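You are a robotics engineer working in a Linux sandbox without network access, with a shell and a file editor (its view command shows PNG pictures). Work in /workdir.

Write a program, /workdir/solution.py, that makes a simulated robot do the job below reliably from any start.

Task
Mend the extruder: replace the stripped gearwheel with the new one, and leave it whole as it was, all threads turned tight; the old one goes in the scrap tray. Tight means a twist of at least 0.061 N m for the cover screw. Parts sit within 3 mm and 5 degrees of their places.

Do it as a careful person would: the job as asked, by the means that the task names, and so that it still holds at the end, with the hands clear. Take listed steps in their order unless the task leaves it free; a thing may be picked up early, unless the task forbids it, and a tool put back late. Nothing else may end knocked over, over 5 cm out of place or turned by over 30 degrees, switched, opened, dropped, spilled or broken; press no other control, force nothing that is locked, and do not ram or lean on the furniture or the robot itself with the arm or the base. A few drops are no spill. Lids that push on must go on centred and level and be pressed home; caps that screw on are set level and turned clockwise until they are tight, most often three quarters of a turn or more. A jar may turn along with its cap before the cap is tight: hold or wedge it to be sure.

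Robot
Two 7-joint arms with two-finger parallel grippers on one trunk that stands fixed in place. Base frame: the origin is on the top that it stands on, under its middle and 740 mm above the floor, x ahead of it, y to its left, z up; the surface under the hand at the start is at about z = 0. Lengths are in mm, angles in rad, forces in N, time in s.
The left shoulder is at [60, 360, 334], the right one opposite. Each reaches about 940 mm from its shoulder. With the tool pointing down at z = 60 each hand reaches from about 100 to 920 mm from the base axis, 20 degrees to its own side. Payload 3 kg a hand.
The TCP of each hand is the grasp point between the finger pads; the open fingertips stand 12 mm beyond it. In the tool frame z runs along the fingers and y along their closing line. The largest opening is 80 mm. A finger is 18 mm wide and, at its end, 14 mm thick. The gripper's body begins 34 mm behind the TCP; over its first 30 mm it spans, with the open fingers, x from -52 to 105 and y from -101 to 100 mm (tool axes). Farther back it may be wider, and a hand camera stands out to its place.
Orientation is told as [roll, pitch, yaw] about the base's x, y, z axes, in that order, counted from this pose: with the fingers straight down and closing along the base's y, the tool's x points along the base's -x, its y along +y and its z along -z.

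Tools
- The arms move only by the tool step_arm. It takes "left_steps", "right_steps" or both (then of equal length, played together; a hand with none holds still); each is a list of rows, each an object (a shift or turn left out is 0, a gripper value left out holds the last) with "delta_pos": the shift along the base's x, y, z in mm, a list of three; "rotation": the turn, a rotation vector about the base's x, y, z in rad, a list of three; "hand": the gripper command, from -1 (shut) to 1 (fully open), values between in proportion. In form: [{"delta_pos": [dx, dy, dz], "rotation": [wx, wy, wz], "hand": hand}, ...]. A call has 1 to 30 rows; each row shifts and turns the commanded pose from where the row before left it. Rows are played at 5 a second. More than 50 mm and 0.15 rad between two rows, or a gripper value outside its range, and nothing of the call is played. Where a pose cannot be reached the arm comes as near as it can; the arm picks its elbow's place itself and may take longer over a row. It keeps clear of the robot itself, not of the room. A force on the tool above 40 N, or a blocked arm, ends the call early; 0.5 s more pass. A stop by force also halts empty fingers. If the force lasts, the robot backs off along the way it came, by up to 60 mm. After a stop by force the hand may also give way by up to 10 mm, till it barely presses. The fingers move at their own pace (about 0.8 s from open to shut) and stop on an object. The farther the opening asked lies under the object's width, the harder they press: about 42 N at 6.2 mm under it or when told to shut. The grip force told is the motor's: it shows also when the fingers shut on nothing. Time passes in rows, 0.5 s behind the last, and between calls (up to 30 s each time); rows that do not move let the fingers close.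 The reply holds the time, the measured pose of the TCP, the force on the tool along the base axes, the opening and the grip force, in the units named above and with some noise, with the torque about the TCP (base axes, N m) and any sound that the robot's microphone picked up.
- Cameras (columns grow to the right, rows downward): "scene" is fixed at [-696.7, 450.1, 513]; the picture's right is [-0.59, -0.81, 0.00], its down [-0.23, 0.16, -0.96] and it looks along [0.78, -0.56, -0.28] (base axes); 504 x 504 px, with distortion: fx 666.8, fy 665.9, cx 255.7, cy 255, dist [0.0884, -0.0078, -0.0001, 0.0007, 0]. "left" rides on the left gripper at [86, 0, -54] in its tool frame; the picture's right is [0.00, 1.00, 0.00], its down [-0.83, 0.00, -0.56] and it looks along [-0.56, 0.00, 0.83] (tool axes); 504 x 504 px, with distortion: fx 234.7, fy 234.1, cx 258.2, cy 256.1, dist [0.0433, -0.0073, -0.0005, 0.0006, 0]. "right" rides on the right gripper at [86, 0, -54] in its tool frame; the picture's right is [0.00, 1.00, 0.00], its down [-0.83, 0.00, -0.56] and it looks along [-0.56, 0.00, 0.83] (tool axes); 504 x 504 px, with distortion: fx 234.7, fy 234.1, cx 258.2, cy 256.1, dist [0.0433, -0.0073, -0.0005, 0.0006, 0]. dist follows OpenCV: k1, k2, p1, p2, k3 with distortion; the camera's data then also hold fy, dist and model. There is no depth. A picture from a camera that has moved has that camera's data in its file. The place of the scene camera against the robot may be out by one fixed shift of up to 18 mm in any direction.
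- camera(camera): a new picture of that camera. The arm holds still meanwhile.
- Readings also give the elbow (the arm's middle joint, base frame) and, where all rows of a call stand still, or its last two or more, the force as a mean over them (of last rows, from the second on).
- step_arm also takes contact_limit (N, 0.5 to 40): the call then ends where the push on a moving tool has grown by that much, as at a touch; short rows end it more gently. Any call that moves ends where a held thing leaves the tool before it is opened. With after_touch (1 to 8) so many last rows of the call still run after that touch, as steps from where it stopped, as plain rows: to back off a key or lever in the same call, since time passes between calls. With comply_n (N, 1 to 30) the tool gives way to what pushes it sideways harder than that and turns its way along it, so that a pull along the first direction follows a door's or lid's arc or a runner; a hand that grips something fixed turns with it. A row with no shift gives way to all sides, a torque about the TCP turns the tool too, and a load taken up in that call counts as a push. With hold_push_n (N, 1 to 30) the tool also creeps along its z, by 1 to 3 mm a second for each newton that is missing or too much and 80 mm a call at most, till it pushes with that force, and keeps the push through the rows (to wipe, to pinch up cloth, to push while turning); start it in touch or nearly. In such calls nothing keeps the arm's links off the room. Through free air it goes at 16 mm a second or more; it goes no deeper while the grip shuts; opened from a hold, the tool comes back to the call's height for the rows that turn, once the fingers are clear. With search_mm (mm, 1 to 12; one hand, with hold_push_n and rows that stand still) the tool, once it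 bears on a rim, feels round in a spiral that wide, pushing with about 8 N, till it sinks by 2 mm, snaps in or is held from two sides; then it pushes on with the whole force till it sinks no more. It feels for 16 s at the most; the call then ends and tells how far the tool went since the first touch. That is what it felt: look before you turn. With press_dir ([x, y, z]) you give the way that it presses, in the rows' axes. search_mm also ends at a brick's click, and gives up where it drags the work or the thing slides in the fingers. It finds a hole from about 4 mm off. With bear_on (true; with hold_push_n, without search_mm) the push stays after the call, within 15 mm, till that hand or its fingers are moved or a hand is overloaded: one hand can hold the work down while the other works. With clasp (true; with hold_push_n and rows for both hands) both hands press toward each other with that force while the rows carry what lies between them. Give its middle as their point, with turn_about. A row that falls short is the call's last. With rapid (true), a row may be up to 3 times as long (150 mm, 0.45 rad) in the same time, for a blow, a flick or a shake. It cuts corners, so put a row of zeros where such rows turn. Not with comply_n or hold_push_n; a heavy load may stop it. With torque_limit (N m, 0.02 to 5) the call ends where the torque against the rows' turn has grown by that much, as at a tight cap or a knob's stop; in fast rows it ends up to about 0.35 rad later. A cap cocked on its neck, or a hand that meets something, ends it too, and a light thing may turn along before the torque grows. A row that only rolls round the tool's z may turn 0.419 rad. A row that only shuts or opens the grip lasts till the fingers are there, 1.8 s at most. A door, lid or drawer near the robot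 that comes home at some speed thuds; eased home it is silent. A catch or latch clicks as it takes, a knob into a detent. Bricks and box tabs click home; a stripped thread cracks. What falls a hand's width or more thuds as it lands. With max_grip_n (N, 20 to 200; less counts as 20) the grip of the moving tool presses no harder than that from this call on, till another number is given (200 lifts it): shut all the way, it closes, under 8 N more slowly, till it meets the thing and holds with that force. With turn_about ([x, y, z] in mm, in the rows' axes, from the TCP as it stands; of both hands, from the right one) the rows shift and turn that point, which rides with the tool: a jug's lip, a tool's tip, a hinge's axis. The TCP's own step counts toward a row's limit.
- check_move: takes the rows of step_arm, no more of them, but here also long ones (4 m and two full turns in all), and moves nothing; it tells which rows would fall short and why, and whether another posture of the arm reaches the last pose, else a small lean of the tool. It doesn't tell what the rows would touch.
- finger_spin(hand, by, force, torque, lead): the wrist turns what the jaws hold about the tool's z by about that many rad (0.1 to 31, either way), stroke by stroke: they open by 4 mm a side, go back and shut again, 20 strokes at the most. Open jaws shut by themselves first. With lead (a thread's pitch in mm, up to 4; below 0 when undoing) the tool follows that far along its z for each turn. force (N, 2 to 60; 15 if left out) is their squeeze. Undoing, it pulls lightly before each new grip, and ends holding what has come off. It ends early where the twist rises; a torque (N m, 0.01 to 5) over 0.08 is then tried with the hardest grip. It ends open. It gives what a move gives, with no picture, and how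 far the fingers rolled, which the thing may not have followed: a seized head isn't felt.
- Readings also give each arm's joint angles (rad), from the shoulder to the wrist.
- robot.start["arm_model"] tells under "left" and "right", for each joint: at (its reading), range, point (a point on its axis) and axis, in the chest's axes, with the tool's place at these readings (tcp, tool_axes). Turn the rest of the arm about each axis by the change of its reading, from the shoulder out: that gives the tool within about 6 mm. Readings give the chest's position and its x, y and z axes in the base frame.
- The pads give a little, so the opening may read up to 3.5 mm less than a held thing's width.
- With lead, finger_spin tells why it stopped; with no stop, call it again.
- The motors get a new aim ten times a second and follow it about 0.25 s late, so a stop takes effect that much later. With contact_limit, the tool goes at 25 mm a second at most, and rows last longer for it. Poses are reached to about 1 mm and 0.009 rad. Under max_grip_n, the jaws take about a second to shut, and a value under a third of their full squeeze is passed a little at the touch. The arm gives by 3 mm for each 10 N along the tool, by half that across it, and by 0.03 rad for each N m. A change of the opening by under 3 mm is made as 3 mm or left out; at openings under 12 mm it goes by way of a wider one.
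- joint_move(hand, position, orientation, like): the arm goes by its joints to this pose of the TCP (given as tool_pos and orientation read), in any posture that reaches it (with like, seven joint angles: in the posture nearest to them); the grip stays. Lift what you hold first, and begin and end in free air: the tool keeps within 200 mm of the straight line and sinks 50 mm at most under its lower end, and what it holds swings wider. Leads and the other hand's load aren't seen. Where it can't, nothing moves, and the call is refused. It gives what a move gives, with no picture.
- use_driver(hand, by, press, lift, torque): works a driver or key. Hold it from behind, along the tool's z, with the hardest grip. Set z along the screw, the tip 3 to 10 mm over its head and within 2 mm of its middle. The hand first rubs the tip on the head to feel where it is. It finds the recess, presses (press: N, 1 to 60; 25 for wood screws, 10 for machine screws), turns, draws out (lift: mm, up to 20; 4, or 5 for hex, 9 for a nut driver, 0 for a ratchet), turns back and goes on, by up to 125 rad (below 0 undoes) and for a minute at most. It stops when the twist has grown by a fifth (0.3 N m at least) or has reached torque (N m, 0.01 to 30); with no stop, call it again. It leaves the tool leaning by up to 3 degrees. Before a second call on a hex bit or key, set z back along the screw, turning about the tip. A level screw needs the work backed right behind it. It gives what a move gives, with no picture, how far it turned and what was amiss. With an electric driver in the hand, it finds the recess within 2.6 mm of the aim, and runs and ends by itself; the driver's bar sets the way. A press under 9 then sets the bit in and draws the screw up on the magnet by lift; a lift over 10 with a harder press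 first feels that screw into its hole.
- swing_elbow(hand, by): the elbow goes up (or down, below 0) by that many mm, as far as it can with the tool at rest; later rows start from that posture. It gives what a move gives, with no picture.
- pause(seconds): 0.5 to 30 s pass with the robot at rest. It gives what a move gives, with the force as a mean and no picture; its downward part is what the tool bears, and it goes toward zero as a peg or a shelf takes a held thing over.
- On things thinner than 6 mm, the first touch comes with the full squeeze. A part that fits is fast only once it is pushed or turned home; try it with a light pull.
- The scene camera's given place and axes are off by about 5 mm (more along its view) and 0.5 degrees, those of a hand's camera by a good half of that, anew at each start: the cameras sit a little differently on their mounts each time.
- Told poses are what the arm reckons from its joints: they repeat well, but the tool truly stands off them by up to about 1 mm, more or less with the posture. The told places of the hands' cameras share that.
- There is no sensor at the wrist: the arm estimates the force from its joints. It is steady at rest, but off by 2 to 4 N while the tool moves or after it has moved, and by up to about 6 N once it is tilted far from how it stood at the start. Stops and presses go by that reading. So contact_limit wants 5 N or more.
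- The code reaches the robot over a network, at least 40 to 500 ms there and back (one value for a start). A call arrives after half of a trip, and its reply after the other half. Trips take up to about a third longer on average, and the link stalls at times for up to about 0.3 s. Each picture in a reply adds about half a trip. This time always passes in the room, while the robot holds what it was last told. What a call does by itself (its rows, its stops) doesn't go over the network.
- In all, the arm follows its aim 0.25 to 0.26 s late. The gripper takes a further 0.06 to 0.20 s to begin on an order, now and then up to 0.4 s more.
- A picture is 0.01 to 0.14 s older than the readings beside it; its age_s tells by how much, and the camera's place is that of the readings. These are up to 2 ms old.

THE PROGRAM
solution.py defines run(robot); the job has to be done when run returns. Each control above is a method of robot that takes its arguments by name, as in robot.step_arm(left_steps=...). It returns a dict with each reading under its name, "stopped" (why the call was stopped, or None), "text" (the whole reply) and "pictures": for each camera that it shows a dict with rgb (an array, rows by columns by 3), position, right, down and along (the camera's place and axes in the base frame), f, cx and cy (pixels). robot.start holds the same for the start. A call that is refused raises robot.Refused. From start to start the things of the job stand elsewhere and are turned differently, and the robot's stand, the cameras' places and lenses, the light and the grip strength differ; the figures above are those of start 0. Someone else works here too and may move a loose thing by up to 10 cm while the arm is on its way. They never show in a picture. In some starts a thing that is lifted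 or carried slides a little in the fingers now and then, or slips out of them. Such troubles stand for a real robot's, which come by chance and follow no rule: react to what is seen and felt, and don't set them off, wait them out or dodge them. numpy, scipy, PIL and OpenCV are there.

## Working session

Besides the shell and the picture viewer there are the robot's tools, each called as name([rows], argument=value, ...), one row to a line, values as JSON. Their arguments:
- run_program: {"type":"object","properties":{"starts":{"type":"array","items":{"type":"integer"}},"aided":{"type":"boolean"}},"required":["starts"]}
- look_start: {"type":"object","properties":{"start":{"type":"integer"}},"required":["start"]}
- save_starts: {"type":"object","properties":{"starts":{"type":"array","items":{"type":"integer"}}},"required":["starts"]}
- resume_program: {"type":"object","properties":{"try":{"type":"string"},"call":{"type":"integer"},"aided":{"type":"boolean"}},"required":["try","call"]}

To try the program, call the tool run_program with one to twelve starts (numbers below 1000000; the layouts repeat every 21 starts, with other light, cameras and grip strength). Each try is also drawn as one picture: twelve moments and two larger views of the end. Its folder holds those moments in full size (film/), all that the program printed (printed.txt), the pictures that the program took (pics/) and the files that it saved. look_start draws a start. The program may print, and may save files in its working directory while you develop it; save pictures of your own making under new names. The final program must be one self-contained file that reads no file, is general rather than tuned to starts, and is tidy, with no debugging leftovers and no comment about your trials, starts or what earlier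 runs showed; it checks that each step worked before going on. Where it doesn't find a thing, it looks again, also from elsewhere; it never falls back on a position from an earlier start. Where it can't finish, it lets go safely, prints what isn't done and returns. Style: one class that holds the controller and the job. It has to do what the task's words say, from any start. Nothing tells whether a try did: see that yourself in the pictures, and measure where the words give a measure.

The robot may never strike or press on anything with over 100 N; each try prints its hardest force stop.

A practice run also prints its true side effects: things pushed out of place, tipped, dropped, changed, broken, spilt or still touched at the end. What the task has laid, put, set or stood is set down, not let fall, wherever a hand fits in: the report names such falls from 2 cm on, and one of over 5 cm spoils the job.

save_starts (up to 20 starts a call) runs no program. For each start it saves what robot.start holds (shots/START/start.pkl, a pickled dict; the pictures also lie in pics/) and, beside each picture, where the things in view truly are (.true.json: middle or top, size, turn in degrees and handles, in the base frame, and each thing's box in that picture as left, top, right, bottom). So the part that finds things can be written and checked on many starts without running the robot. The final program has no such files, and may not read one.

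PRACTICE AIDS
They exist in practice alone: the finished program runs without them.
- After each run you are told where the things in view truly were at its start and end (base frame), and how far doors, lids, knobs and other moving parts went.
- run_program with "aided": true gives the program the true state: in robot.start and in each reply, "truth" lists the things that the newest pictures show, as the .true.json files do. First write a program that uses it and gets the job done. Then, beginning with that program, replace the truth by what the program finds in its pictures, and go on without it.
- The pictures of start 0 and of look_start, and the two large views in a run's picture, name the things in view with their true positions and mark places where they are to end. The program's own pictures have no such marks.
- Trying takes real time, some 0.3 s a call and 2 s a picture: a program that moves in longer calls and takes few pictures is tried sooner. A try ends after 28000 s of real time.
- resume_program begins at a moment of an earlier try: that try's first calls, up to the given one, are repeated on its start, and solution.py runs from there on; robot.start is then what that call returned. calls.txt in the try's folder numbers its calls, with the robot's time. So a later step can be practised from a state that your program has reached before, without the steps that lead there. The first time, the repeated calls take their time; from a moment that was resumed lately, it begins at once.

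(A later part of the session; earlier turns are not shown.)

run_program(starts=[221,222,223,224,225,226,227,228,229,230,231,232])

```text
start 221: the program ran to its end; ended at 767 s after 405 calls; force stops 0; side effects: none; picture: runs/053_start221/film.png
truly, at the start (base frame, mm): gearwheel middle [279.0, -309.0, 16.0], turned 27.0 degrees; extruder cover middle [253.0, -205.0, 70.0], turned -90.0 degrees; cover screw middle [253.0, -178.0, 75.0], turned -90.0 degrees; cover screw middle [253.0, -232.0, 75.0], turned -90.0 degrees; stripped gearwheel middle [253.0, -210.0, 62.0], turned -90.0 degrees; scrap top [248.0, -55.0, 4.0], turned -90.0 degrees; extruder leaflet middle [475.0, -199.0, 133.0], turned -96.0 degrees; red hex driver middle [237.0, -438.0, 78.0], turned -87.0 degrees; mailer leaflet middle [554.0, -760.0, 133.0], turned -90.0 degrees; purple knob middle [225.0, -551.0, 10.0], turned -75.0 degrees; brown mailer left lid wing middle [276.0, -652.0, 2.0], turned to 0.0 degrees (shut 90.0, open 0.0); light switch rocker middle [734.0, -750.0, 453.0], turned to 7.0 degrees (shut -7.0, open 7.0); tool stand middle [201.0, -394.0, 23.0], turned -87.0 degrees; brown mailer tuck flap middle [360.0, -760.0, 2.0], turned to -0.0 degrees (shut 90.0, open 0.0)
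truly, at the end (base frame, mm): gearwheel middle [253.0, -209.0, 62.0], turned 176.0 degrees; extruder cover middle [253.0, -204.0, 70.0], turned -90.0 degrees; cover screw middle [253.0, -177.0, 75.0], turned -142.0 degrees; cover screw middle [253.0, -231.0, 75.0], turned 149.0 degrees; stripped gearwheel middle [247.0, -54.0, 20.0], turned 118.0 degrees; scrap top [248.0, -55.0, 4.0], turned -90.0 degrees; scrap tray middle [248.0, -55.0, 13.0], turned -90.0 degrees; extruder body middle [253.0, -204.0, 37.0], turned -90.0 degrees; fan grille middle [258.0, 105.0, 16.0], turned -90.0 degrees; extruder leaflet middle [475.0, -199.0, 133.0], turned -96.0 degrees; red hex driver middle [237.0, -438.0, 78.0], turned -87.0 degrees; tool stand middle [201.0, -394.0, 23.0], turned -87.0 degrees
truly, parts that move: brown mailer left lid wing turns from 90 (shut) to 0 (open) degrees: 0 at the start, 0 to 0 on the way, 0 at the end; light switch rocker turns from -7 (shut) to 7 (open) degrees: 7 at the start, 7 to 7 on the way, 7 at the end; brown mailer tuck flap turns from 90 (shut) to 0 (open) degrees: -0 at the start, -0 to -0 on the way, -0 at the end; brown mailer left inner wall turns from 90 (shut) to 0 (open) degrees: 0 at the start, 0 to 0 on the way, 0 at the end; brown mailer left wall top turns from 90 (shut) to 0 (open) degrees: 0 at the start, 0 to 0 on the way, 0 at the end; brown mailer left back ear turns from 90 (shut) to 0 (open) degrees: 0 at the start, 0 to 0 on the way, 0 at the end; brown mailer left outer wall turns from 90 (shut) to 0 (open) degrees: 0 at the start, 0 to 0 on the way, 0 at the end
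The extruder is mended.

start 222: the program ran to its end; ended at 704 s after 426 calls; force stops 0; side effects: none; picture: runs/053_start222/film.png
truly, at the start (base frame, mm): gearwheel middle [346.0, -366.0, 16.0], turned -31.0 degrees; extruder cover middle [253.0, -205.0, 70.0], turned -90.0 degrees; cover screw middle [253.0, -178.0, 75.0], turned -90.0 degrees; cover screw middle [253.0, -232.0, 75.0], turned -90.0 degrees; stripped gearwheel middle [253.0, -210.0, 62.0], turned -90.0 degrees; scrap top [248.0, -55.0, 4.0], turned -90.0 degrees; blue hex driver middle [363.0, 90.0, 83.0], turned -90.0 degrees; extruder leaflet middle [507.0, -207.0, 133.0], turned -99.0 degrees; red hex driver middle [241.0, -406.0, 78.0], turned -70.0 degrees; scrap tray middle [248.0, -55.0, 13.0], turned -90.0 degrees; fan grille middle [258.0, 105.0, 16.0], turned -90.0 degrees; front cowl middle [345.0, 205.0, 15.0], turned -90.0 degrees; extruder body middle [253.0, -205.0, 37.0], turned -90.0 degrees; mailer leaflet middle [554.0, -760.0, 133.0], turned -90.0 degrees; purple knob middle [225.0, -551.0, 10.0], turned -75.0 degrees; brown mailer left lid wing middle [276.0, -652.0, 2.0], turned to 0.0 degrees (shut 90.0, open 0.0)
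truly, at the end (base frame, mm): gearwheel middle [253.0, -210.0, 62.0], turned -110.0 degrees; extruder cover middle [253.0, -205.0, 70.0], turned -89.0 degrees; cover screw middle [253.0, -178.0, 75.0], turned -153.0 degrees; cover screw middle [253.0, -232.0, 75.0], turned 131.0 degrees; stripped gearwheel middle [248.0, -55.0, 20.0], turned -88.0 degrees; scrap top [248.0, -55.0, 4.0], turned -90.0 degrees; scrap tray middle [248.0, -55.0, 13.0], turned -90.0 degrees; extruder body middle [253.0, -205.0, 37.0], turned -90.0 degrees; fan grille middle [258.0, 105.0, 16.0], turned -90.0 degrees; extruder leaflet middle [507.0, -207.0, 133.0], turned -99.0 degrees; red hex driver middle [241.0, -406.0, 78.0], turned -70.0 degrees; tool stand middle [194.0, -373.0, 23.0], turned -70.0 degrees
truly, parts that move: brown mailer left lid wing turns from 90 (shut) to 0 (open) degrees: 0 at the start, 0 to 0 on the way, 0 at the end; light switch rocker turns from -7 (shut) to 7 (open) degrees: 7 at the start, 7 to 7 on the way, 7 at the end; brown mailer left inner wall turns from 90 (shut) to 0 (open) degrees: 0 at the start, 0 to 0 on the way, 0 at the end; brown mailer left wall top turns from 90 (shut) to 0 (open) degrees: 0 at the start, 0 to 0 on the way, 0 at the end; brown mailer left back ear turns from 90 (shut) to 0 (open) degrees: 0 at the start, 0 to 0 on the way, 0 at the end; brown mailer tuck flap turns from 90 (shut) to 0 (open) degrees: -0 at the start, -0 to -0 on the way, -0 at the end; brown mailer lid turns from 90 (shut) to 0 (open) degrees: -0 at the start, -0 to -0 on the way, -0 at the end
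The extruder is mended.

start 223: the program ran to its end; ended at 652 s after 396 calls; force stops 0; side effects: none; picture: runs/053_start223/film.png
truly, at the start (base frame, mm): gearwheel middle [247.0, -417.0, 20.0], turned 91.0 degrees; extruder cover middle [253.0, -205.0, 70.0], turned -90.0 degrees; cover screw middle [253.0, -178.0, 75.0], turned -90.0 degrees; cover screw middle [253.0, -232.0, 75.0], turned -90.0 degrees; stripped gearwheel middle [253.0, -210.0, 62.0], turned -90.0 degrees; scrap top [248.0, -55.0, 4.0], turned -90.0 degrees; extruder leaflet middle [505.0, -207.0, 133.0], turned -85.0 degrees; red hex driver middle [301.0, -419.0, 78.0], turned -93.0 degrees; blue hex driver middle [363.0, 90.0, 83.0], turned -90.0 degrees; tool stand middle [269.0, -372.0, 23.0], turned -93.0 degrees; mailer leaflet middle [554.0, -760.0, 133.0], turned -90.0 degrees; scrap tray middle [248.0, -55.0, 13.0], turned -90.0 degrees; extruder body middle [253.0, -205.0, 37.0], turned -90.0 degrees; brown mailer left lid wing middle [276.0, -652.0, 2.0], turned to 0.0 degrees (shut 90.0, open 0.0)
truly, at the end (base frame, mm): gearwheel middle [252.0, -210.0, 62.0], turned -142.0 degrees; extruder cover middle [252.0, -205.0, 70.0], turned -90.0 degrees; cover screw middle [253.0, -178.0, 75.0], turned -139.0 degrees; cover screw middle [252.0, -232.0, 75.0], turned 131.0 degrees; stripped gearwheel middle [248.0, -54.0, 20.0], turned 115.0 degrees; scrap top [248.0, -55.0, 4.0], turned -90.0 degrees; blue hex driver middle [363.0, 90.0, 83.0], turned -90.0 degrees; scrap tray middle [248.0, -55.0, 13.0], turned -90.0 degrees; extruder body middle [253.0, -205.0, 37.0], turned -90.0 degrees; extruder leaflet middle [505.0, -207.0, 133.0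], turned -85.0 degrees; front cowl middle [345.0, 205.0, 15.0], turned -90.0 degrees; red hex driver middle [301.0, -419.0, 78.0], turned -93.0 degrees; tool stand middle [269.0, -372.0, 23.0], turned -93.0 degrees
truly, parts that move: brown mailer left lid wing turns from 90 (shut) to 0 (open) degrees: 0 at the start, 0 to 0 on the way, 0 at the end; brown mailer left inner wall turns from 90 (shut) to 0 (open) degrees: 0 at the start, 0 to 0 on the way, 0 at the end; brown mailer left wall top turns from 90 (shut) to 0 (open) degrees: 0 at the start, 0 to 0 on the way, 0 at the end; brown mailer lid turns from 90 (shut) to 0 (open) degrees: -0 at the start, -0 to -0 on the way, -0 at the end; brown mailer tuck flap turns from 90 (shut) to 0 (open) degrees: -0 at the start, -0 to -0 on the way, -0 at the end; brown mailer left back ear turns from 90 (shut) to 0 (open) degrees: 0 at the start, 0 to 0 on the way, 0 at the end; brown mailer left outer wall turns from 90 (shut) to 0 (open) degrees: 0 at the start, 0 to 0 on the way, 0 at the end
The extruder is mended.

start 224: the program ran to its end; ended at 712 s after 393 calls; force stops 0; side effects: none; picture: runs/053_start224/film.png
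truly, at the start (base frame, mm): gearwheel middle [283.0, -363.0, 20.0], turned -114.0 degrees; extruder cover middle [253.0, -205.0, 70.0], turned -90.0 degrees; scrap top [248.0, -55.0, 4.0], turned -90.0 degrees; red hex driver middle [248.0, -417.0, 78.0], turned -109.0 degrees; blue hex driver middle [363.0, 90.0, 83.0], turned -90.0 degrees; extruder leaflet middle [499.0, -216.0, 133.0], turned -101.0 degrees; mailer leaflet middle [554.0, -760.0, 133.0], turned -90.0 degrees; brown mailer left lid wing middle [276.0, -652.0, 2.0], turned to 0.0 degrees (shut 90.0, open 0.0); tool stand middle [231.0, -363.0, 23.0], turned -109.0 degrees; brown mailer tuck flap middle [360.0, -760.0, 2.0], turned to -0.0 degrees (shut 90.0, open 0.0); print head leaflet middle [532.0, 335.0, 133.0], turned -90.0 degrees; brown mailer lid middle [275.0, -760.0, 2.0], turned to -0.0 degrees (shut 90.0, open 0.0); extruder body middle [253.0, -205.0, 37.0], turned -90.0 degrees
truly, at the end (base frame, mm): gearwheel middle [254.0, -209.0, 62.0], turned 135.0 degrees; extruder cover middle [254.0, -204.0, 70.0], turned -93.0 degrees; cover screw middle [256.0, -177.0, 75.0], turned -176.0 degrees; cover screw middle [253.0, -231.0, 75.0], turned 134.0 degrees; stripped gearwheel middle [249.0, -56.0, 20.0], turned 114.0 degrees; scrap top [248.0, -55.0, 4.0], turned -90.0 degrees; scrap tray middle [248.0, -55.0, 13.0], turned -90.0 degrees; extruder body middle [254.0, -204.0, 37.0], turned -93.0 degrees; extruder leaflet middle [499.0, -216.0, 133.0], turned -101.0 degrees; front cowl middle [345.0, 205.0, 15.0], turned -90.0 degrees; red hex driver middle [248.0, -417.0, 78.0], turned -109.0 degrees; tool stand middle [231.0, -363.0, 23.0], turned -109.0 degrees
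truly, parts that move: brown mailer left lid wing turns from 90 (shut) to 0 (open) degrees: 0 at the start, 0 to 0 on the way, 0 at the end; brown mailer tuck flap turns from 90 (shut) to 0 (open) degrees: -0 at the start, -0 to -0 on the way, -0 at the end; brown mailer lid turns from 90 (shut) to 0 (open) degrees: -0 at the start, -0 to -0 on the way, -0 at the end; brown mailer left inner wall turns from 90 (shut) to 0 (open) degrees: 0 at the start, 0 to 0 on the way, 0 at the end; brown mailer left wall top turns from 90 (shut) to 0 (open) degrees: 0 at the start, 0 to 0 on the way, 0 at the end; brown mailer left back ear turns from 90 (shut) to 0 (open) degrees: 0 at the start, 0 to 0 on the way, 0 at the end
The extruder is mended.

start 225: the program ran to its end; ended at 467 s after 327 calls; force stops 0; side effects: none; picture: runs/053_start225/film.png
truly, at the start (base frame, mm): gearwheel middle [223.0, -365.0, 20.0], turned -156.0 degrees; extruder cover middle [253.0, -205.0, 70.0], turned -90.0 degrees; cover screw middle [253.0, -178.0, 75.0], turned -90.0 degrees; cover screw middle [253.0, -232.0, 75.0], turned -90.0 degrees; stripped gearwheel middle [253.0, -210.0, 62.0], turned -90.0 degrees; red hex driver middle [268.0, -420.0, 78.0], turned -80.0 degrees; extruder leaflet middle [502.0, -215.0, 133.0], turned -91.0 degrees; blue hex driver middle [363.0, 90.0, 83.0], turned -90.0 degrees; purple knob middle [225.0, -551.0, 10.0], turned -75.0 degrees; tool stand middle [226.0, -381.0, 23.0], turned -80.0 degrees; brown mailer left lid wing middle [276.0, -652.0, 2.0], turned to 0.0 degrees (shut 90.0, open 0.0); brown mailer left back ear middle [184.0, -638.0, 2.0], turned to 0.0 degrees (shut 90.0, open 0.0); extruder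 body middle [253.0, -205.0, 37.0], turned -90.0 degrees; scrap tray middle [248.0, -55.0, 13.0], turned -90.0 degrees; mailer leaflet middle [554.0, -760.0, 133.0], turned -90.0 degrees; brown mailer tuck flap middle [360.0, -760.0, 2.0], turned to -0.0 degrees (shut 90.0, open 0.0)
truly, at the end (base frame, mm): gearwheel middle [224.0, -396.0, 20.0], turned -157.0 degrees; extruder body middle [254.0, -204.0, 37.0], turned -90.0 degrees; extruder leaflet middle [502.0, -215.0, 133.0], turned -91.0 degrees; red hex driver middle [268.0, -420.0, 78.0], turned -80.0 degrees; tool stand middle [226.0, -381.0, 23.0], turned -80.0 degrees
truly, parts that move: brown mailer left lid wing turns from 90 (shut) to 0 (open) degrees: 0 at the start, 0 to 0 on the way, 0 at the end; brown mailer left back ear turns from 90 (shut) to 0 (open) degrees: 0 at the start, 0 to 0 on the way, 0 at the end; brown mailer tuck flap turns from 90 (shut) to 0 (open) degrees: -0 at the start, -0 to -0 on the way, -0 at the end; brown mailer left inner wall turns from 90 (shut) to 0 (open) degrees: 0 at the start, 0 to 0 on the way, 0 at the end; brown mailer left wall top turns from 90 (shut) to 0 (open) degrees: 0 at the start, 0 to 0 on the way, 0 at the end; brown mailer lid turns from 90 (shut) to 0 (open) degrees: -0 at the start, -0 to -0 on the way, -0 at the end; brown mailer back wall turns from 90 (shut) to 0 (open) degrees: -0 at the start, -0 to -0 on the way, -0 at the end; brown mailer left outer wall turns from 90 (shut) to 0 (open) degrees: 0 at the start, 0 to 0 on the way, 0 at the end
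Stopped, as the new gearwheel did not go in. Not done: fitting the new gearwheel, putting on the cover, tightening the screws, setting the extruder back in its place.

start 226: the program ran to its end; ended at 939 s after 565 calls; force stops 0; side effects: none; picture: runs/053_start226/film.png
truly, at the start (base frame, mm): gearwheel middle [251.0, -416.0, 16.0], turned -156.0 degrees; extruder cover middle [253.0, -305.0, 70.0], turned -90.0 degrees; scrap top [248.0, -155.0, 4.0], turned -90.0 degrees; blue hex driver middle [363.0, -10.0, 83.0], turned -90.0 degrees; print head leaflet middle [532.0, 235.0, 133.0], turned -90.0 degrees; extruder leaflet middle [503.0, -312.0, 133.0], turned -102.0 degrees; front cowl middle [345.0, 105.0, 15.0], turned -90.0 degrees; fan grille middle [258.0, 5.0, 16.0], turned -90.0 degrees; red hex driver middle [183.0, -527.0, 78.0], turned -97.0 degrees; cowl screw middle [253.0, 79.0, 17.0], turned -90.0 degrees; cowl screw middle [253.0, 121.0, 17.0], turned -90.0 degrees; scrap tray middle [248.0, -155.0, 13.0], turned -90.0 degrees; print head jig middle [308.0, 235.0, 33.0], turned -90.0 degrees; print head board middle [308.0, 235.0, 26.0], turned -90.0 degrees; extruder body middle [253.0, -305.0, 37.0], turned -90.0 degrees; purple knob middle [225.0, -651.0, 10.0], turned -75.0 degrees
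truly, at the end (base frame, mm): gearwheel middle [253.0, -312.0, 62.0], turned 51.0 degrees; extruder cover middle [253.0, -306.0, 70.0], turned -90.0 degrees; cover screw middle [253.0, -279.0, 75.0], turned -108.0 degrees; cover screw middle [253.0, -333.0, 75.0], turned 20.0 degrees; stripped gearwheel middle [247.0, -157.0, 20.0], turned 127.0 degrees; scrap top [248.0, -155.0, 4.0], turned -90.0 degrees; scrap tray middle [248.0, -155.0, 13.0], turned -90.0 degrees; extruder body middle [253.0, -306.0, 37.0], turned -90.0 degrees; extruder leaflet middle [503.0, -312.0, 133.0], turned -102.0 degrees; print head jig middle [308.0, 235.0, 33.0], turned -90.0 degrees; print head board middle [308.0, 235.0, 26.0], turned -90.0 degrees; print head leaflet middle [532.0, 235.0, 133.0], turned -90.0 degrees
truly, parts that move: brown mailer left inner wall turns from 90 (shut) to 0 (open) degrees: 0 at the start, 0 to 0 on the way, 0 at the end; brown mailer left back ear turns from 90 (shut) to 0 (open) degrees: 0 at the start, 0 to 0 on the way, 0 at the end; brown mailer left lid wing turns from 90 (shut) to 0 (open) degrees: 0 at the start, 0 to 0 on the way, 0 at the end; brown mailer lid turns from 90 (shut) to 0 (open) degrees: -0 at the start, -0 to -0 on the way, -0 at the end; brown mailer left wall top turns from 90 (shut) to 0 (open) degrees: 0 at the start, 0 to 0 on the way, 0 at the end
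The extruder is mended.

start 227: the program ran to its end; ended at 775 s after 469 calls; force stops 0; side effects: none; picture: runs/053_start227/film.png
truly, at the start (base frame, mm): gearwheel middle [210.0, -315.0, 26.0], turned -82.0 degrees; extruder cover middle [253.0, -205.0, 70.0], turned -90.0 degrees; cover screw middle [253.0, -178.0, 75.0], turned -90.0 degrees; scrap top [248.0, -55.0, 4.0], turned -90.0 degrees; red hex driver middle [226.0, -426.0, 78.0], turned -120.0 degrees; purple knob middle [225.0, -551.0, 10.0], turned -75.0 degrees; brown mailer left lid wing middle [276.0, -652.0, 2.0], turned to 0.0 degrees (shut 90.0, open 0.0); extruder leaflet middle [458.0, -232.0, 133.0], turned -94.0 degrees; mailer leaflet middle [554.0, -760.0, 133.0], turned -90.0 degrees; blue hex driver middle [363.0, 90.0, 83.0], turned -90.0 degrees; brown mailer tuck flap middle [360.0, -760.0, 2.0], turned to -0.0 degrees (shut 90.0, open 0.0); tool stand middle [220.0, -369.0, 23.0], turned -120.0 degrees; brown mailer lid middle [275.0, -760.0, 2.0], turned to -0.0 degrees (shut 90.0, open 0.0); brown mailer back wall middle [186.0, -760.0, 2.0], turned to -0.0 degrees (shut 90.0, open 0.0); extruder body middle [253.0, -205.0, 37.0], turned -90.0 degrees; brown mailer right lid wing middle [276.0, -868.0, 2.0], turned to 0.0 degrees (shut 90.0, open 0.0)
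truly, at the end (base frame, mm): gearwheel middle [253.0, -210.0, 62.0], turned -82.0 degrees; extruder cover middle [253.0, -205.0, 70.0], turned -91.0 degrees; cover screw middle [253.0, -178.0, 75.0], turned -144.0 degrees; cover screw middle [253.0, -232.0, 75.0], turned 176.0 degrees; stripped gearwheel middle [249.0, -56.0, 20.0], turned 114.0 degrees; scrap top [248.0, -55.0, 4.0], turned -90.0 degrees; scrap tray middle [248.0, -55.0, 13.0], turned -90.0 degrees; extruder body middle [253.0, -205.0, 37.0], turned -91.0 degrees; fan grille middle [258.0, 105.0, 16.0], turned -90.0 degrees; extruder leaflet middle [458.0, -232.0, 133.0], turned -94.0 degrees; cowl screw middle [253.0, 179.0, 17.0], turned -90.0 degrees; front cowl middle [345.0, 205.0, 15.0], turned -90.0 degrees; cowl screw middle [253.0, 221.0, 17.0], turned -90.0 degrees; red hex driver middle [226.0, -426.0, 78.0], turned -120.0 degrees; brown mailer right inner wall middle [95.0, -952.0, 2.0], turned to 0.0 degrees (shut 90.0, open 0.0); brown mailer right wall top middle [95.0, -920.0, 2.0], turned to 0.0 degrees (shut 90.0, open 0.0)
truly, parts that move: brown mailer left lid wing turns from 90 (shut) to 0 (open) degrees: 0 at the start, 0 to 0 on the way, 0 at the end; brown mailer tuck flap turns from 90 (shut) to 0 (open) degrees: -0 at the start, -0 to -0 on the way, -0 at the end; brown mailer lid turns from 90 (shut) to 0 (open) degrees: -0 at the start, -0 to -0 on the way, -0 at the end; brown mailer back wall turns from 90 (shut) to 0 (open) degrees: -0 at the start, -0 to -0 on the way, -0 at the end; brown mailer right lid wing turns from 90 (shut) to 0 (open) degrees: 0 at the start, 0 to 0 on the way, 0 at the end; brown mailer left inner wall turns from 90 (shut) to 0 (open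) degrees: 0 at the start, 0 to 0 on the way, 0 at the end; brown mailer left wall top turns from 90 (shut) to 0 (open) degrees: 0 at the start, 0 to 0 on the way, 0 at the end; brown mailer left back ear turns from 90 (shut) to 0 (open) degrees: 0 at the start, 0 to 0 on the way, 0 at the end
The extruder is mended.

start 228: the program ran to its end; ended at 655 s after 397 calls; force stops 0; side effects: none; picture: runs/053_start228/film.png
truly, at the start (base frame, mm): gearwheel middle [306.0, -350.0, 16.0], turned -165.0 degrees; extruder cover middle [253.0, -205.0, 70.0], turned -90.0 degrees; cover screw middle [253.0, -178.0, 75.0], turned -90.0 degrees; cover screw middle [253.0, -232.0, 75.0], turned -90.0 degrees; stripped gearwheel middle [253.0, -210.0, 62.0], turned -90.0 degrees; scrap top [248.0, -55.0, 4.0], turned -90.0 degrees; blue hex driver middle [363.0, 90.0, 83.0], turned -90.0 degrees; extruder leaflet middle [497.0, -217.0, 133.0], turned -100.0 degrees; red hex driver middle [224.0, -420.0, 78.0], turned -91.0 degrees; scrap tray middle [248.0, -55.0, 13.0], turned -90.0 degrees; fan grille middle [258.0, 105.0, 16.0], turned -90.0 degrees; purple knob middle [225.0, -551.0, 10.0], turned -75.0 degrees; brown mailer left lid wing middle [276.0, -652.0, 2.0], turned to 0.0 degrees (shut 90.0, open 0.0); front cowl middle [345.0, 205.0, 15.0], turned -90.0 degrees; mailer leaflet middle [554.0, -760.0, 133.0], turned -90.0 degrees; brown mailer tuck flap middle [360.0, -760.0, 2.0], turned to -0.0 degrees (shut 90.0, open 0.0)
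truly, at the end (base frame, mm): gearwheel middle [253.0, -210.0, 62.0], turned 116.0 degrees; extruder cover middle [253.0, -205.0, 70.0], turned -90.0 degrees; cover screw middle [253.0, -178.0, 75.0], turned -140.0 degrees; cover screw middle [253.0, -232.0, 75.0], turned -71.0 degrees; stripped gearwheel middle [248.0, -55.0, 20.0], turned 114.0 degrees; scrap tray middle [248.0, -55.0, 13.0], turned -90.0 degrees; extruder body middle [253.0, -205.0, 37.0], turned -90.0 degrees; extruder leaflet middle [497.0, -217.0, 133.0], turned -100.0 degrees; front cowl middle [345.0, 205.0, 15.0], turned -90.0 degrees; red hex driver middle [224.0, -420.0, 78.0], turned -91.0 degrees; tool stand middle [191.0, -374.0, 23.0], turned -91.0 degrees
truly, parts that move: brown mailer left lid wing turns from 90 (shut) to 0 (open) degrees: 0 at the start, 0 to 0 on the way, 0 at the end; brown mailer tuck flap turns from 90 (shut) to 0 (open) degrees: -0 at the start, -0 to -0 on the way, -0 at the end; brown mailer left inner wall turns from 90 (shut) to 0 (open) degrees: 0 at the start, 0 to 0 on the way, 0 at the end; brown mailer lid turns from 90 (shut) to 0 (open) degrees: -0 at the start, -0 to -0 on the way, -0 at the end; brown mailer left wall top turns from 90 (shut) to 0 (open) degrees: 0 at the start, 0 to 0 on the way, 0 at the end
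The extruder is mended.

start 229: the program ran to its end; ended at 729 s after 489 calls; force stops 0; side effects: none; picture: runs/053_start229/film.png
truly, at the start (base frame, mm): gearwheel middle [315.0, -410.0, 16.0], turned -10.0 degrees; extruder cover middle [253.0, -305.0, 70.0], turned -90.0 degrees; cover screw middle [253.0, -278.0, 75.0], turned -90.0 degrees; cover screw middle [253.0, -332.0, 75.0], turned -90.0 degrees; stripped gearwheel middle [253.0, -310.0, 62.0], turned -90.0 degrees; scrap top [248.0, -155.0, 4.0], turned -90.0 degrees; extruder leaflet middle [474.0, -306.0, 133.0], turned -88.0 degrees; red hex driver middle [204.0, -519.0, 78.0], turned -104.0 degrees; extruder body middle [253.0, -305.0, 37.0], turned -90.0 degrees; blue hex driver middle [363.0, -10.0, 83.0], turned -90.0 degrees; tool stand middle [183.0, -466.0, 23.0], turned -104.0 degrees; purple knob middle [225.0, -651.0, 10.0], turned -75.0 degrees; print head leaflet middle [532.0, 235.0, 133.0], turned -90.0 degrees; scrap tray middle [248.0, -155.0, 13.0], turned -90.0 degrees; front cowl middle [345.0, 105.0, 15.0], turned -90.0 degrees; brown mailer left lid wing middle [276.0, -752.0, 2.0], turned to 0.0 degrees (shut 90.0, open 0.0)
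truly, at the end (base frame, mm): gearwheel middle [251.0, -308.0, 62.0], turned 94.0 degrees; extruder cover middle [251.0, -303.0, 70.0], turned -95.0 degrees; cover screw middle [254.0, -276.0, 75.0], turned -108.0 degrees; cover screw middle [249.0, -330.0, 75.0], turned -11.0 degrees; stripped gearwheel middle [249.0, -154.0, 20.0], turned 127.0 degrees; scrap top [248.0, -155.0, 4.0], turned -90.0 degrees; blue hex driver middle [363.0, -10.0, 83.0], turned -90.0 degrees; fan grille middle [258.0, 5.0, 16.0], turned -90.0 degrees; scrap tray middle [248.0, -155.0, 13.0], turned -90.0 degrees; cowl screw middle [253.0, 79.0, 17.0], turned -90.0 degrees; cowl screw middle [253.0, 121.0, 17.0], turned -90.0 degrees; front cowl middle [345.0, 105.0, 15.0], turned -90.0 degrees; extruder body middle [252.0, -303.0, 37.0], turned -95.0 degrees; extruder leaflet middle [474.0, -306.0, 133.0], turned -88.0 degrees; print head jig middle [308.0, 235.0, 33.0], turned -90.0 degrees; print head board middle [308.0, 235.0, 26.0], turned -90.0 degrees
truly, parts that move: brown mailer left lid wing turns from 90 (shut) to 0 (open) degrees: 0 at the start, 0 to 0 on the way, 0 at the end; brown mailer left inner wall turns from 90 (shut) to 0 (open) degrees: 0 at the start, 0 to 0 on the way, 0 at the end; brown mailer left wall top turns from 90 (shut) to 0 (open) degrees: 0 at the start, 0 to 0 on the way, 0 at the end
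Stopped, as a cover screw could not be shown to be tight. Not done: tightening the screws, setting the extruder back in its place.

start 230: the program ran to its end; ended at 641 s after 380 calls; force stops 0; side effects: none; picture: runs/053_start230/film.png
truly, at the start (base frame, mm): extruder cover middle [203.0, -155.0, 70.0], turned -90.0 degrees; cover screw middle [203.0, -128.0, 75.0], turned -90.0 degrees; cover screw middle [203.0, -182.0, 75.0], turned -90.0 degrees; stripped gearwheel middle [203.0, -160.0, 62.0], turned -90.0 degrees; scrap top [198.0, -5.0, 4.0], turned -90.0 degrees; red hex driver middle [242.0, -349.0, 78.0], turned -89.0 degrees; extruder leaflet middle [416.0, -192.0, 133.0], turned -85.0 degrees; tool stand middle [208.0, -304.0, 23.0], turned -89.0 degrees; purple knob middle [175.0, -501.0, 10.0], turned -75.0 degrees; extruder body middle [203.0, -155.0, 37.0], turned -90.0 degrees; brown mailer left lid wing middle [226.0, -602.0, 2.0], turned to 0.0 degrees (shut 90.0, open 0.0)
truly, at the end (base frame, mm): gearwheel middle [201.0, -158.0, 62.0], turned 138.0 degrees; extruder cover middle [201.0, -153.0, 70.0], turned -91.0 degrees; cover screw middle [202.0, -126.0, 75.0], turned -148.0 degrees; cover screw middle [201.0, -180.0, 75.0], turned -159.0 degrees; stripped gearwheel middle [198.0, -5.0, 20.0], turned -73.0 degrees; scrap top [198.0, -5.0, 4.0], turned -90.0 degrees; extruder leaflet middle [416.0, -192.0, 133.0], turned -85.0 degrees; extruder body middle [201.0, -153.0, 37.0], turned -91.0 degrees; scrap tray middle [198.0, -5.0, 13.0], turned -90.0 degrees; red hex driver middle [242.0, -349.0, 78.0], turned -89.0 degrees; tool stand middle [208.0, -304.0, 23.0], turned -89.0 degrees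; brown mailer right inner wall middle [45.0, -902.0, 2.0], turned to 0.0 degrees (shut 90.0, open 0.0); brown mailer right wall top middle [45.0, -870.0, 2.0], turned to 0.0 degrees (shut 90.0, open 0.0); blue pulley middle [175.0, -918.0, 10.0], turned -90.0 degrees; brown mailer right outer wall middle [45.0, -838.0, 2.0], turned to 0.0 degrees (shut 90.0, open 0.0); brown mailer right back ear middle [134.0, -832.0, 2.0], turned to 0.0 degrees (shut 90.0, open 0.0)
truly, parts that move: brown mailer left lid wing turns from 90 (shut) to 0 (open) degrees: 0 at the start, 0 to 0 on the way, 0 at the end; brown mailer left inner wall turns from 90 (shut) to 0 (open) degrees: 0 at the start, 0 to 0 on the way, 0 at the end; brown mailer left wall top turns from 90 (shut) to 0 (open) degrees: 0 at the start, 0 to 0 on the way, 0 at the end; brown mailer left back ear turns from 90 (shut) to 0 (open) degrees: 0 at the start, 0 to 0 on the way, 0 at the end; brown mailer left outer wall turns from 90 (shut) to 0 (open) degrees: 0 at the start, 0 to 0 on the way, 0 at the end; brown mailer right inner wall turns from 90 (shut) to 0 (open) degrees: 0 at the start, 0 to 0 on the way, 0 at the end; brown mailer right wall top turns from 90 (shut) to 0 (open) degrees: 0 at the start, 0 to 0 on the way, 0 at the end; brown mailer left front ear turns from 90 (shut) to 0 (open) degrees: -0 at the start, -0 to -0 on the way, -0 at the end
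The extruder is mended.

start 231: the program ran to its end; ended at 874 s after 564 calls; force stops 0; side effects: none; picture: runs/053_start231/film.png
truly, at the start (base frame, mm): gearwheel middle [137.0, -228.0, 16.0], turned -177.0 degrees; extruder cover middle [253.0, -305.0, 70.0], turned -90.0 degrees; scrap top [248.0, -155.0, 4.0], turned -90.0 degrees; blue hex driver middle [363.0, -10.0, 83.0], turned -90.0 degrees; red hex driver middle [205.0, -515.0, 78.0], turned -78.0 degrees; extruder leaflet middle [467.0, -303.0, 133.0], turned -84.0 degrees; print head leaflet middle [532.0, 235.0, 133.0], turned -90.0 degrees; extruder body middle [253.0, -305.0, 37.0], turned -90.0 degrees; tool stand middle [163.0, -477.0, 23.0], turned -78.0 degrees; mailer leaflet middle [554.0, -860.0, 133.0], turned -90.0 degrees; brown mailer left lid wing middle [276.0, -752.0, 2.0], turned to 0.0 degrees (shut 90.0, open 0.0)
truly, at the end (base frame, mm): gearwheel middle [254.0, -309.0, 62.0], turned -78.0 degrees; extruder cover middle [254.0, -304.0, 70.0], turned -91.0 degrees; cover screw middle [255.0, -277.0, 75.0], turned -142.0 degrees; cover screw middle [254.0, -331.0, 75.0], turned 25.0 degrees; stripped gearwheel middle [249.0, -155.0, 20.0], turned 127.0 degrees; scrap top [248.0, -155.0, 4.0], turned -90.0 degrees; blue hex driver middle [363.0, -10.0, 83.0], turned -90.0 degrees; fan grille middle [258.0, 5.0, 16.0], turned -90.0 degrees; scrap tray middle [248.0, -155.0, 13.0], turned -90.0 degrees; cowl screw middle [253.0, 79.0, 17.0], turned -90.0 degrees; cowl screw middle [253.0, 121.0, 17.0], turned -90.0 degrees; front cowl middle [345.0, 105.0, 15.0], turned -90.0 degrees; extruder body middle [254.0, -304.0, 37.0], turned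 -91.0 degrees; extruder leaflet middle [467.0, -303.0, 133.0], turned -84.0 degrees; print head jig middle [308.0, 235.0, 33.0], turned -90.0 degrees; print head board middle [308.0, 235.0, 26.0], turned -90.0 degrees
truly, parts that move: brown mailer left lid wing turns from 90 (shut) to 0 (open) degrees: 0 at the start, 0 to 0 on the way, 0 at the end; light switch rocker turns from -7 (shut) to 7 (open) degrees: 7 at the start, 7 to 7 on the way, 7 at the end; brown mailer left inner wall turns from 90 (shut) to 0 (open) degrees: 0 at the start, 0 to 0 on the way, 0 at the end; brown mailer left wall top turns from 90 (shut) to 0 (open) degrees: 0 at the start, 0 to 0 on the way, 0 at the end; brown mailer left back ear turns from 90 (shut) to 0 (open) degrees: 0 at the start, 0 to 0 on the way, 0 at the end; brown mailer right front ear turns from 90 (shut) to 0 (open) degrees: -0 at the start, -0 to -0 on the way, -0 at the end; brown mailer right outer wall turns from 90 (shut) to 0 (open) degrees: 0 at the start, 0 to 0 on the way, 0 at the end; brown mailer right wall top turns from 90 (shut) to 0 (open) degrees: 0 at the start, 0 to 0 on the way, 0 at the end
The extruder is mended.

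start 232: the program ran to its end; ended at 625 s after 379 calls; force stops 0; side effects: none; picture: runs/053_start232/film.png
truly, at the start (base frame, mm): gearwheel middle [337.0, -282.0, 16.0], turned -37.0 degrees; extruder cover middle [253.0, -155.0, 70.0], turned -90.0 degrees; cover screw middle [253.0, -128.0, 75.0], turned -90.0 degrees; cover screw middle [253.0, -182.0, 75.0], turned -90.0 degrees; stripped gearwheel middle [253.0, -160.0, 62.0], turned -90.0 degrees; scrap top [248.0, -5.0, 4.0], turned -90.0 degrees; red hex driver middle [237.0, -366.0, 78.0], turned -105.0 degrees; extruder leaflet middle [476.0, -183.0, 133.0], turned -88.0 degrees; blue hex driver middle [363.0, 140.0, 83.0], turned -90.0 degrees; purple knob middle [225.0, -501.0, 10.0], turned -75.0 degrees; brown mailer left lid wing middle [276.0, -602.0, 2.0], turned to 0.0 degrees (shut 90.0, open 0.0); tool stand middle [217.0, -313.0, 23.0], turned -105.0 degrees; mailer leaflet middle [554.0, -710.0, 133.0], turned -90.0 degrees; brown mailer tuck flap middle [360.0, -710.0, 2.0], turned to -0.0 degrees (shut 90.0, open 0.0); brown mailer lid middle [275.0, -710.0, 2.0], turned to -0.0 degrees (shut 90.0, open 0.0); scrap tray middle [248.0, -5.0, 13.0], turned -90.0 degrees
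truly, at the end (base frame, mm): gearwheel middle [252.0, -160.0, 62.0], turned -121.0 degrees; extruder cover middle [252.0, -155.0, 70.0], turned -92.0 degrees; cover screw middle [252.0, -128.0, 75.0], turned -101.0 degrees; cover screw middle [251.0, -182.0, 75.0], turned 142.0 degrees; stripped gearwheel middle [248.0, -6.0, 20.0], turned 32.0 degrees; scrap top [248.0, -5.0, 4.0], turned -90.0 degrees; extruder body middle [252.0, -155.0, 37.0], turned -92.0 degrees; scrap tray middle [248.0, -5.0, 13.0], turned -90.0 degrees; extruder leaflet middle [476.0, -183.0, 133.0], turned -88.0 degrees; red hex driver middle [237.0, -366.0, 78.0], turned -105.0 degrees; tool stand middle [217.0, -313.0, 23.0], turned -105.0 degrees; brown mailer right inner wall middle [95.0, -902.0, 2.0], turned to 0.0 degrees (shut 90.0, open 0.0); brown mailer right wall top middle [95.0, -870.0, 2.0], turned to 0.0 degrees (shut 90.0, open 0.0); brown mailer right outer wall middle [95.0, -837.0, 2.0], turned to 0.0 degrees (shut 90.0, open 0.0); brown mailer right front ear middle [6.0, -832.0, 2.0], turned to -0.0 degrees (shut 90.0, open 0.0); blue pulley middle [225.0, -918.0, 10.0], turned -90.0 degrees
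truly, parts that move: brown mailer left lid wing turns from 90 (shut) to 0 (open) degrees: 0 at the start, 0 to 0 on the way, 0 at the end; brown mailer tuck flap turns from 90 (shut) to 0 (open) degrees: -0 at the start, -0 to -0 on the way, -0 at the end; brown mailer lid turns from 90 (shut) to 0 (open) degrees: -0 at the start, -0 to -0 on the way, -0 at the end; brown mailer left inner wall turns from 90 (shut) to 0 (open) degrees: 0 at the start, 0 to 0 on the way, 0 at the end; brown mailer left wall top turns from 90 (shut) to 0 (open) degrees: 0 at the start, 0 to 0 on the way, 0 at the end; brown mailer right front ear turns from 90 (shut) to 0 (open) degrees: -0 at the start, -0 to -0 on the way, -0 at the end; brown mailer left back ear turns from 90 (shut) to 0 (open) degrees: 0 at the start, 0 to 0 on the way, 0 at the end; brown mailer right outer wall turns from 90 (shut) to 0 (open) degrees: 0 at the start, 0 to 0 on the way, 0 at the end
The extruder is mended.
```

```bash
cd /workdir; cat strip.py; wc -l runs/053_start225/calls.txt; tail -75 runs/053_start225/calls.txt | cut -c1-170; ls runs/053_start225/pics | tail -3
```

```text
import sys,glob,json,cv2,numpy as np
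# strip.py run from to [cols] [size]
d=sys.argv[1]; a,b=int(sys.argv[2]),int(sys.argv[3]); cols=int(sys.argv[4]) if len(sys.argv)>4 else 4; S=int(sys.argv[5]) if len(sys.argv)>5 else 360
ims=[]
for f in sorted(glob.glob(f'runs/{d}/pics/*_left.png')):
    n=int(f.split('/')[-1].split('_')[0])
    if a<=n<=b:
        im=cv2.resize(cv2.imread(f),(S,S),interpolation=cv2.INTER_AREA)
        j=json.load(open(f[:-4]+'.json')); p=j.get('position')
        cv2.putText(im,f"{n} {np.round(p).astype(int).tolist() if p else ''}",(4,14),0,0.45,(0,255,255),1); ims.append(im)
while len(ims)%cols: ims.append(np.zeros((S,S,3),np.uint8))
cv2.imwrite('tmp/m.png',np.vstack([np.hstack(ims[i:i+cols]) for i in range(0,len(ims),cols)]))
327 runs/053_start225/calls.txt
253 398.2 s step_arm
254 398.2 s camera
255 399.9 s step_arm
256 401.1 s check_move
257 403.1 s step_arm
258 403.1 s camera
259 403.4 s check_move
260 406.1 s step_arm
261 406.2 s camera
262 406.4 s check_move
263 407.5 s step_arm
264 407.6 s camera
265 409.2 s step_arm
266 410.1 s check_move
267 412.1 s step_arm
268 412.1 s camera
269 412.4 s check_move
270 415.2 s step_arm
271 415.2 s camera
272 415.4 s check_move
273 416.6 s step_arm
274 416.6 s camera
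275 418.2 s step_arm
276 419.1 s check_move
277 421.1 s step_arm
278 421.1 s camera
279 421.4 s check_move
280 423.6 s step_arm
281 423.6 s camera
282 423.8 s check_move
283 424.9 s step_arm
284 425.0 s camera
285 426.5 s step_arm
286 427.5 s check_move
287 429.5 s step_arm
288 429.5 s camera
289 429.8 s check_move
290 432.6 s step_arm
291 432.6 s camera
292 432.8 s check_move
293 434.0 s step_arm
294 434.0 s camera
295 435.8 s step_arm
296 436.9 s check_move
297 438.9 s step_arm
298 438.9 s camera
299 439.2 s check_move
300 442.2 s step_arm
301 442.2 s camera
302 442.4 s check_move
303 443.6 s step_arm
304 443.6 s camera
305 445.2 s step_arm
306 446.4 s check_move
307 448.4 s step_arm
308 448.4 s camera
309 448.6 s check_move
310 451.2 s step_arm
311 451.2 s camera
312 451.4 s check_move
313 452.6 s step_arm
314 452.6 s camera
315 454.2 s step_arm
316 455.2 s check_move
317 457.2 s step_arm
318 457.2 s camera
319 457.5 s check_move
320 460.3 s step_arm
321 460.3 s camera
322 460.5 s check_move
323 461.7 s step_arm
324 461.7 s camera
325 463.3 s step_arm
326 464.3 s check_move
327 466.8 s step_arm
360_left.png
363_left.json
363_left.png
```

View /workdir/runs/053_start225/film.png

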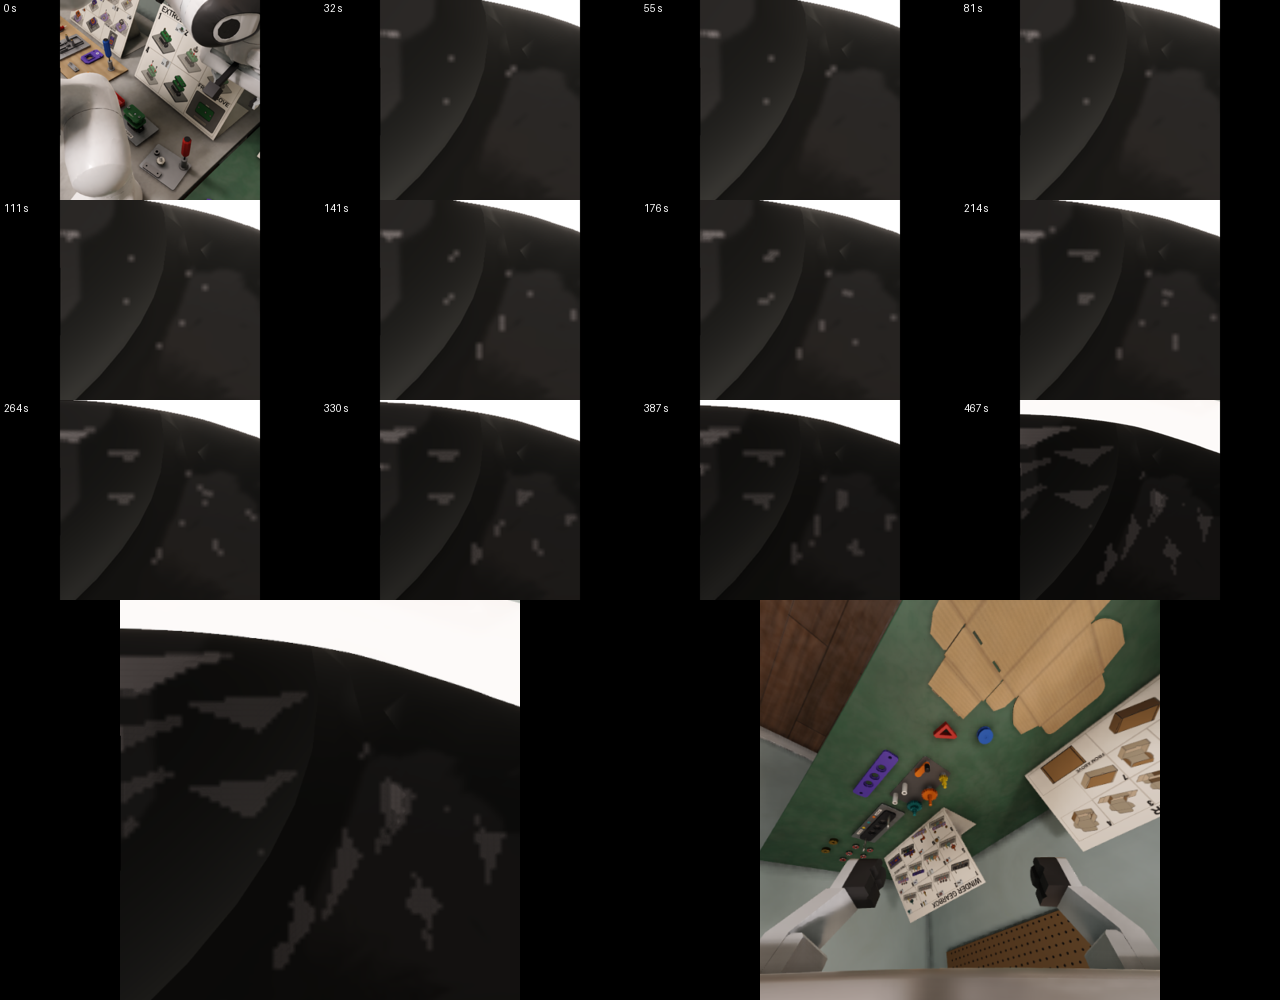

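```bash
cd /workdir && ls runs/053_start225/pics | grep left.png | tr '\n' ' '; python3 strip.py 053_start225 205 275 4 380
```

```text
000_left.png 007_left.png 010_left.png 014_left.png 018_left.png 021_left.png 025_left.png 028_left.png 032_left.png 038_left.png 092_left.png 098_left.png 148_left.png 152_left.png 155_left.png 158_left.png 163_left.png 172_left.png 175_left.png 183_left.png 186_left.png 189_left.png 194_left.png 197_left.png 203_left.png 204_left.png 211_left.png 214_left.png 218_left.png 222_left.png 227_left.png 232_left.png 235_left.png 239_left.png 242_left.png 246_left.png 249_left.png 252_left.png 256_left.png 259_left.png 263_left.png 266_left.png 269_left.png 273_left.png 276_left.png 280_left.png 284_left.png 287_left.png 290_left.png 294_left.png 297_left.png 300_left.png 305_left.png 308_left.png 311_left.png 315_left.png 318_left.png 321_left.png 325_left.png 329_left.png 332_left.png 336_left.png 339_left.png 342_left.png 346_left.png 349_left.png 352_left.png 357_left.png 360_left.png 363_left.png 
```

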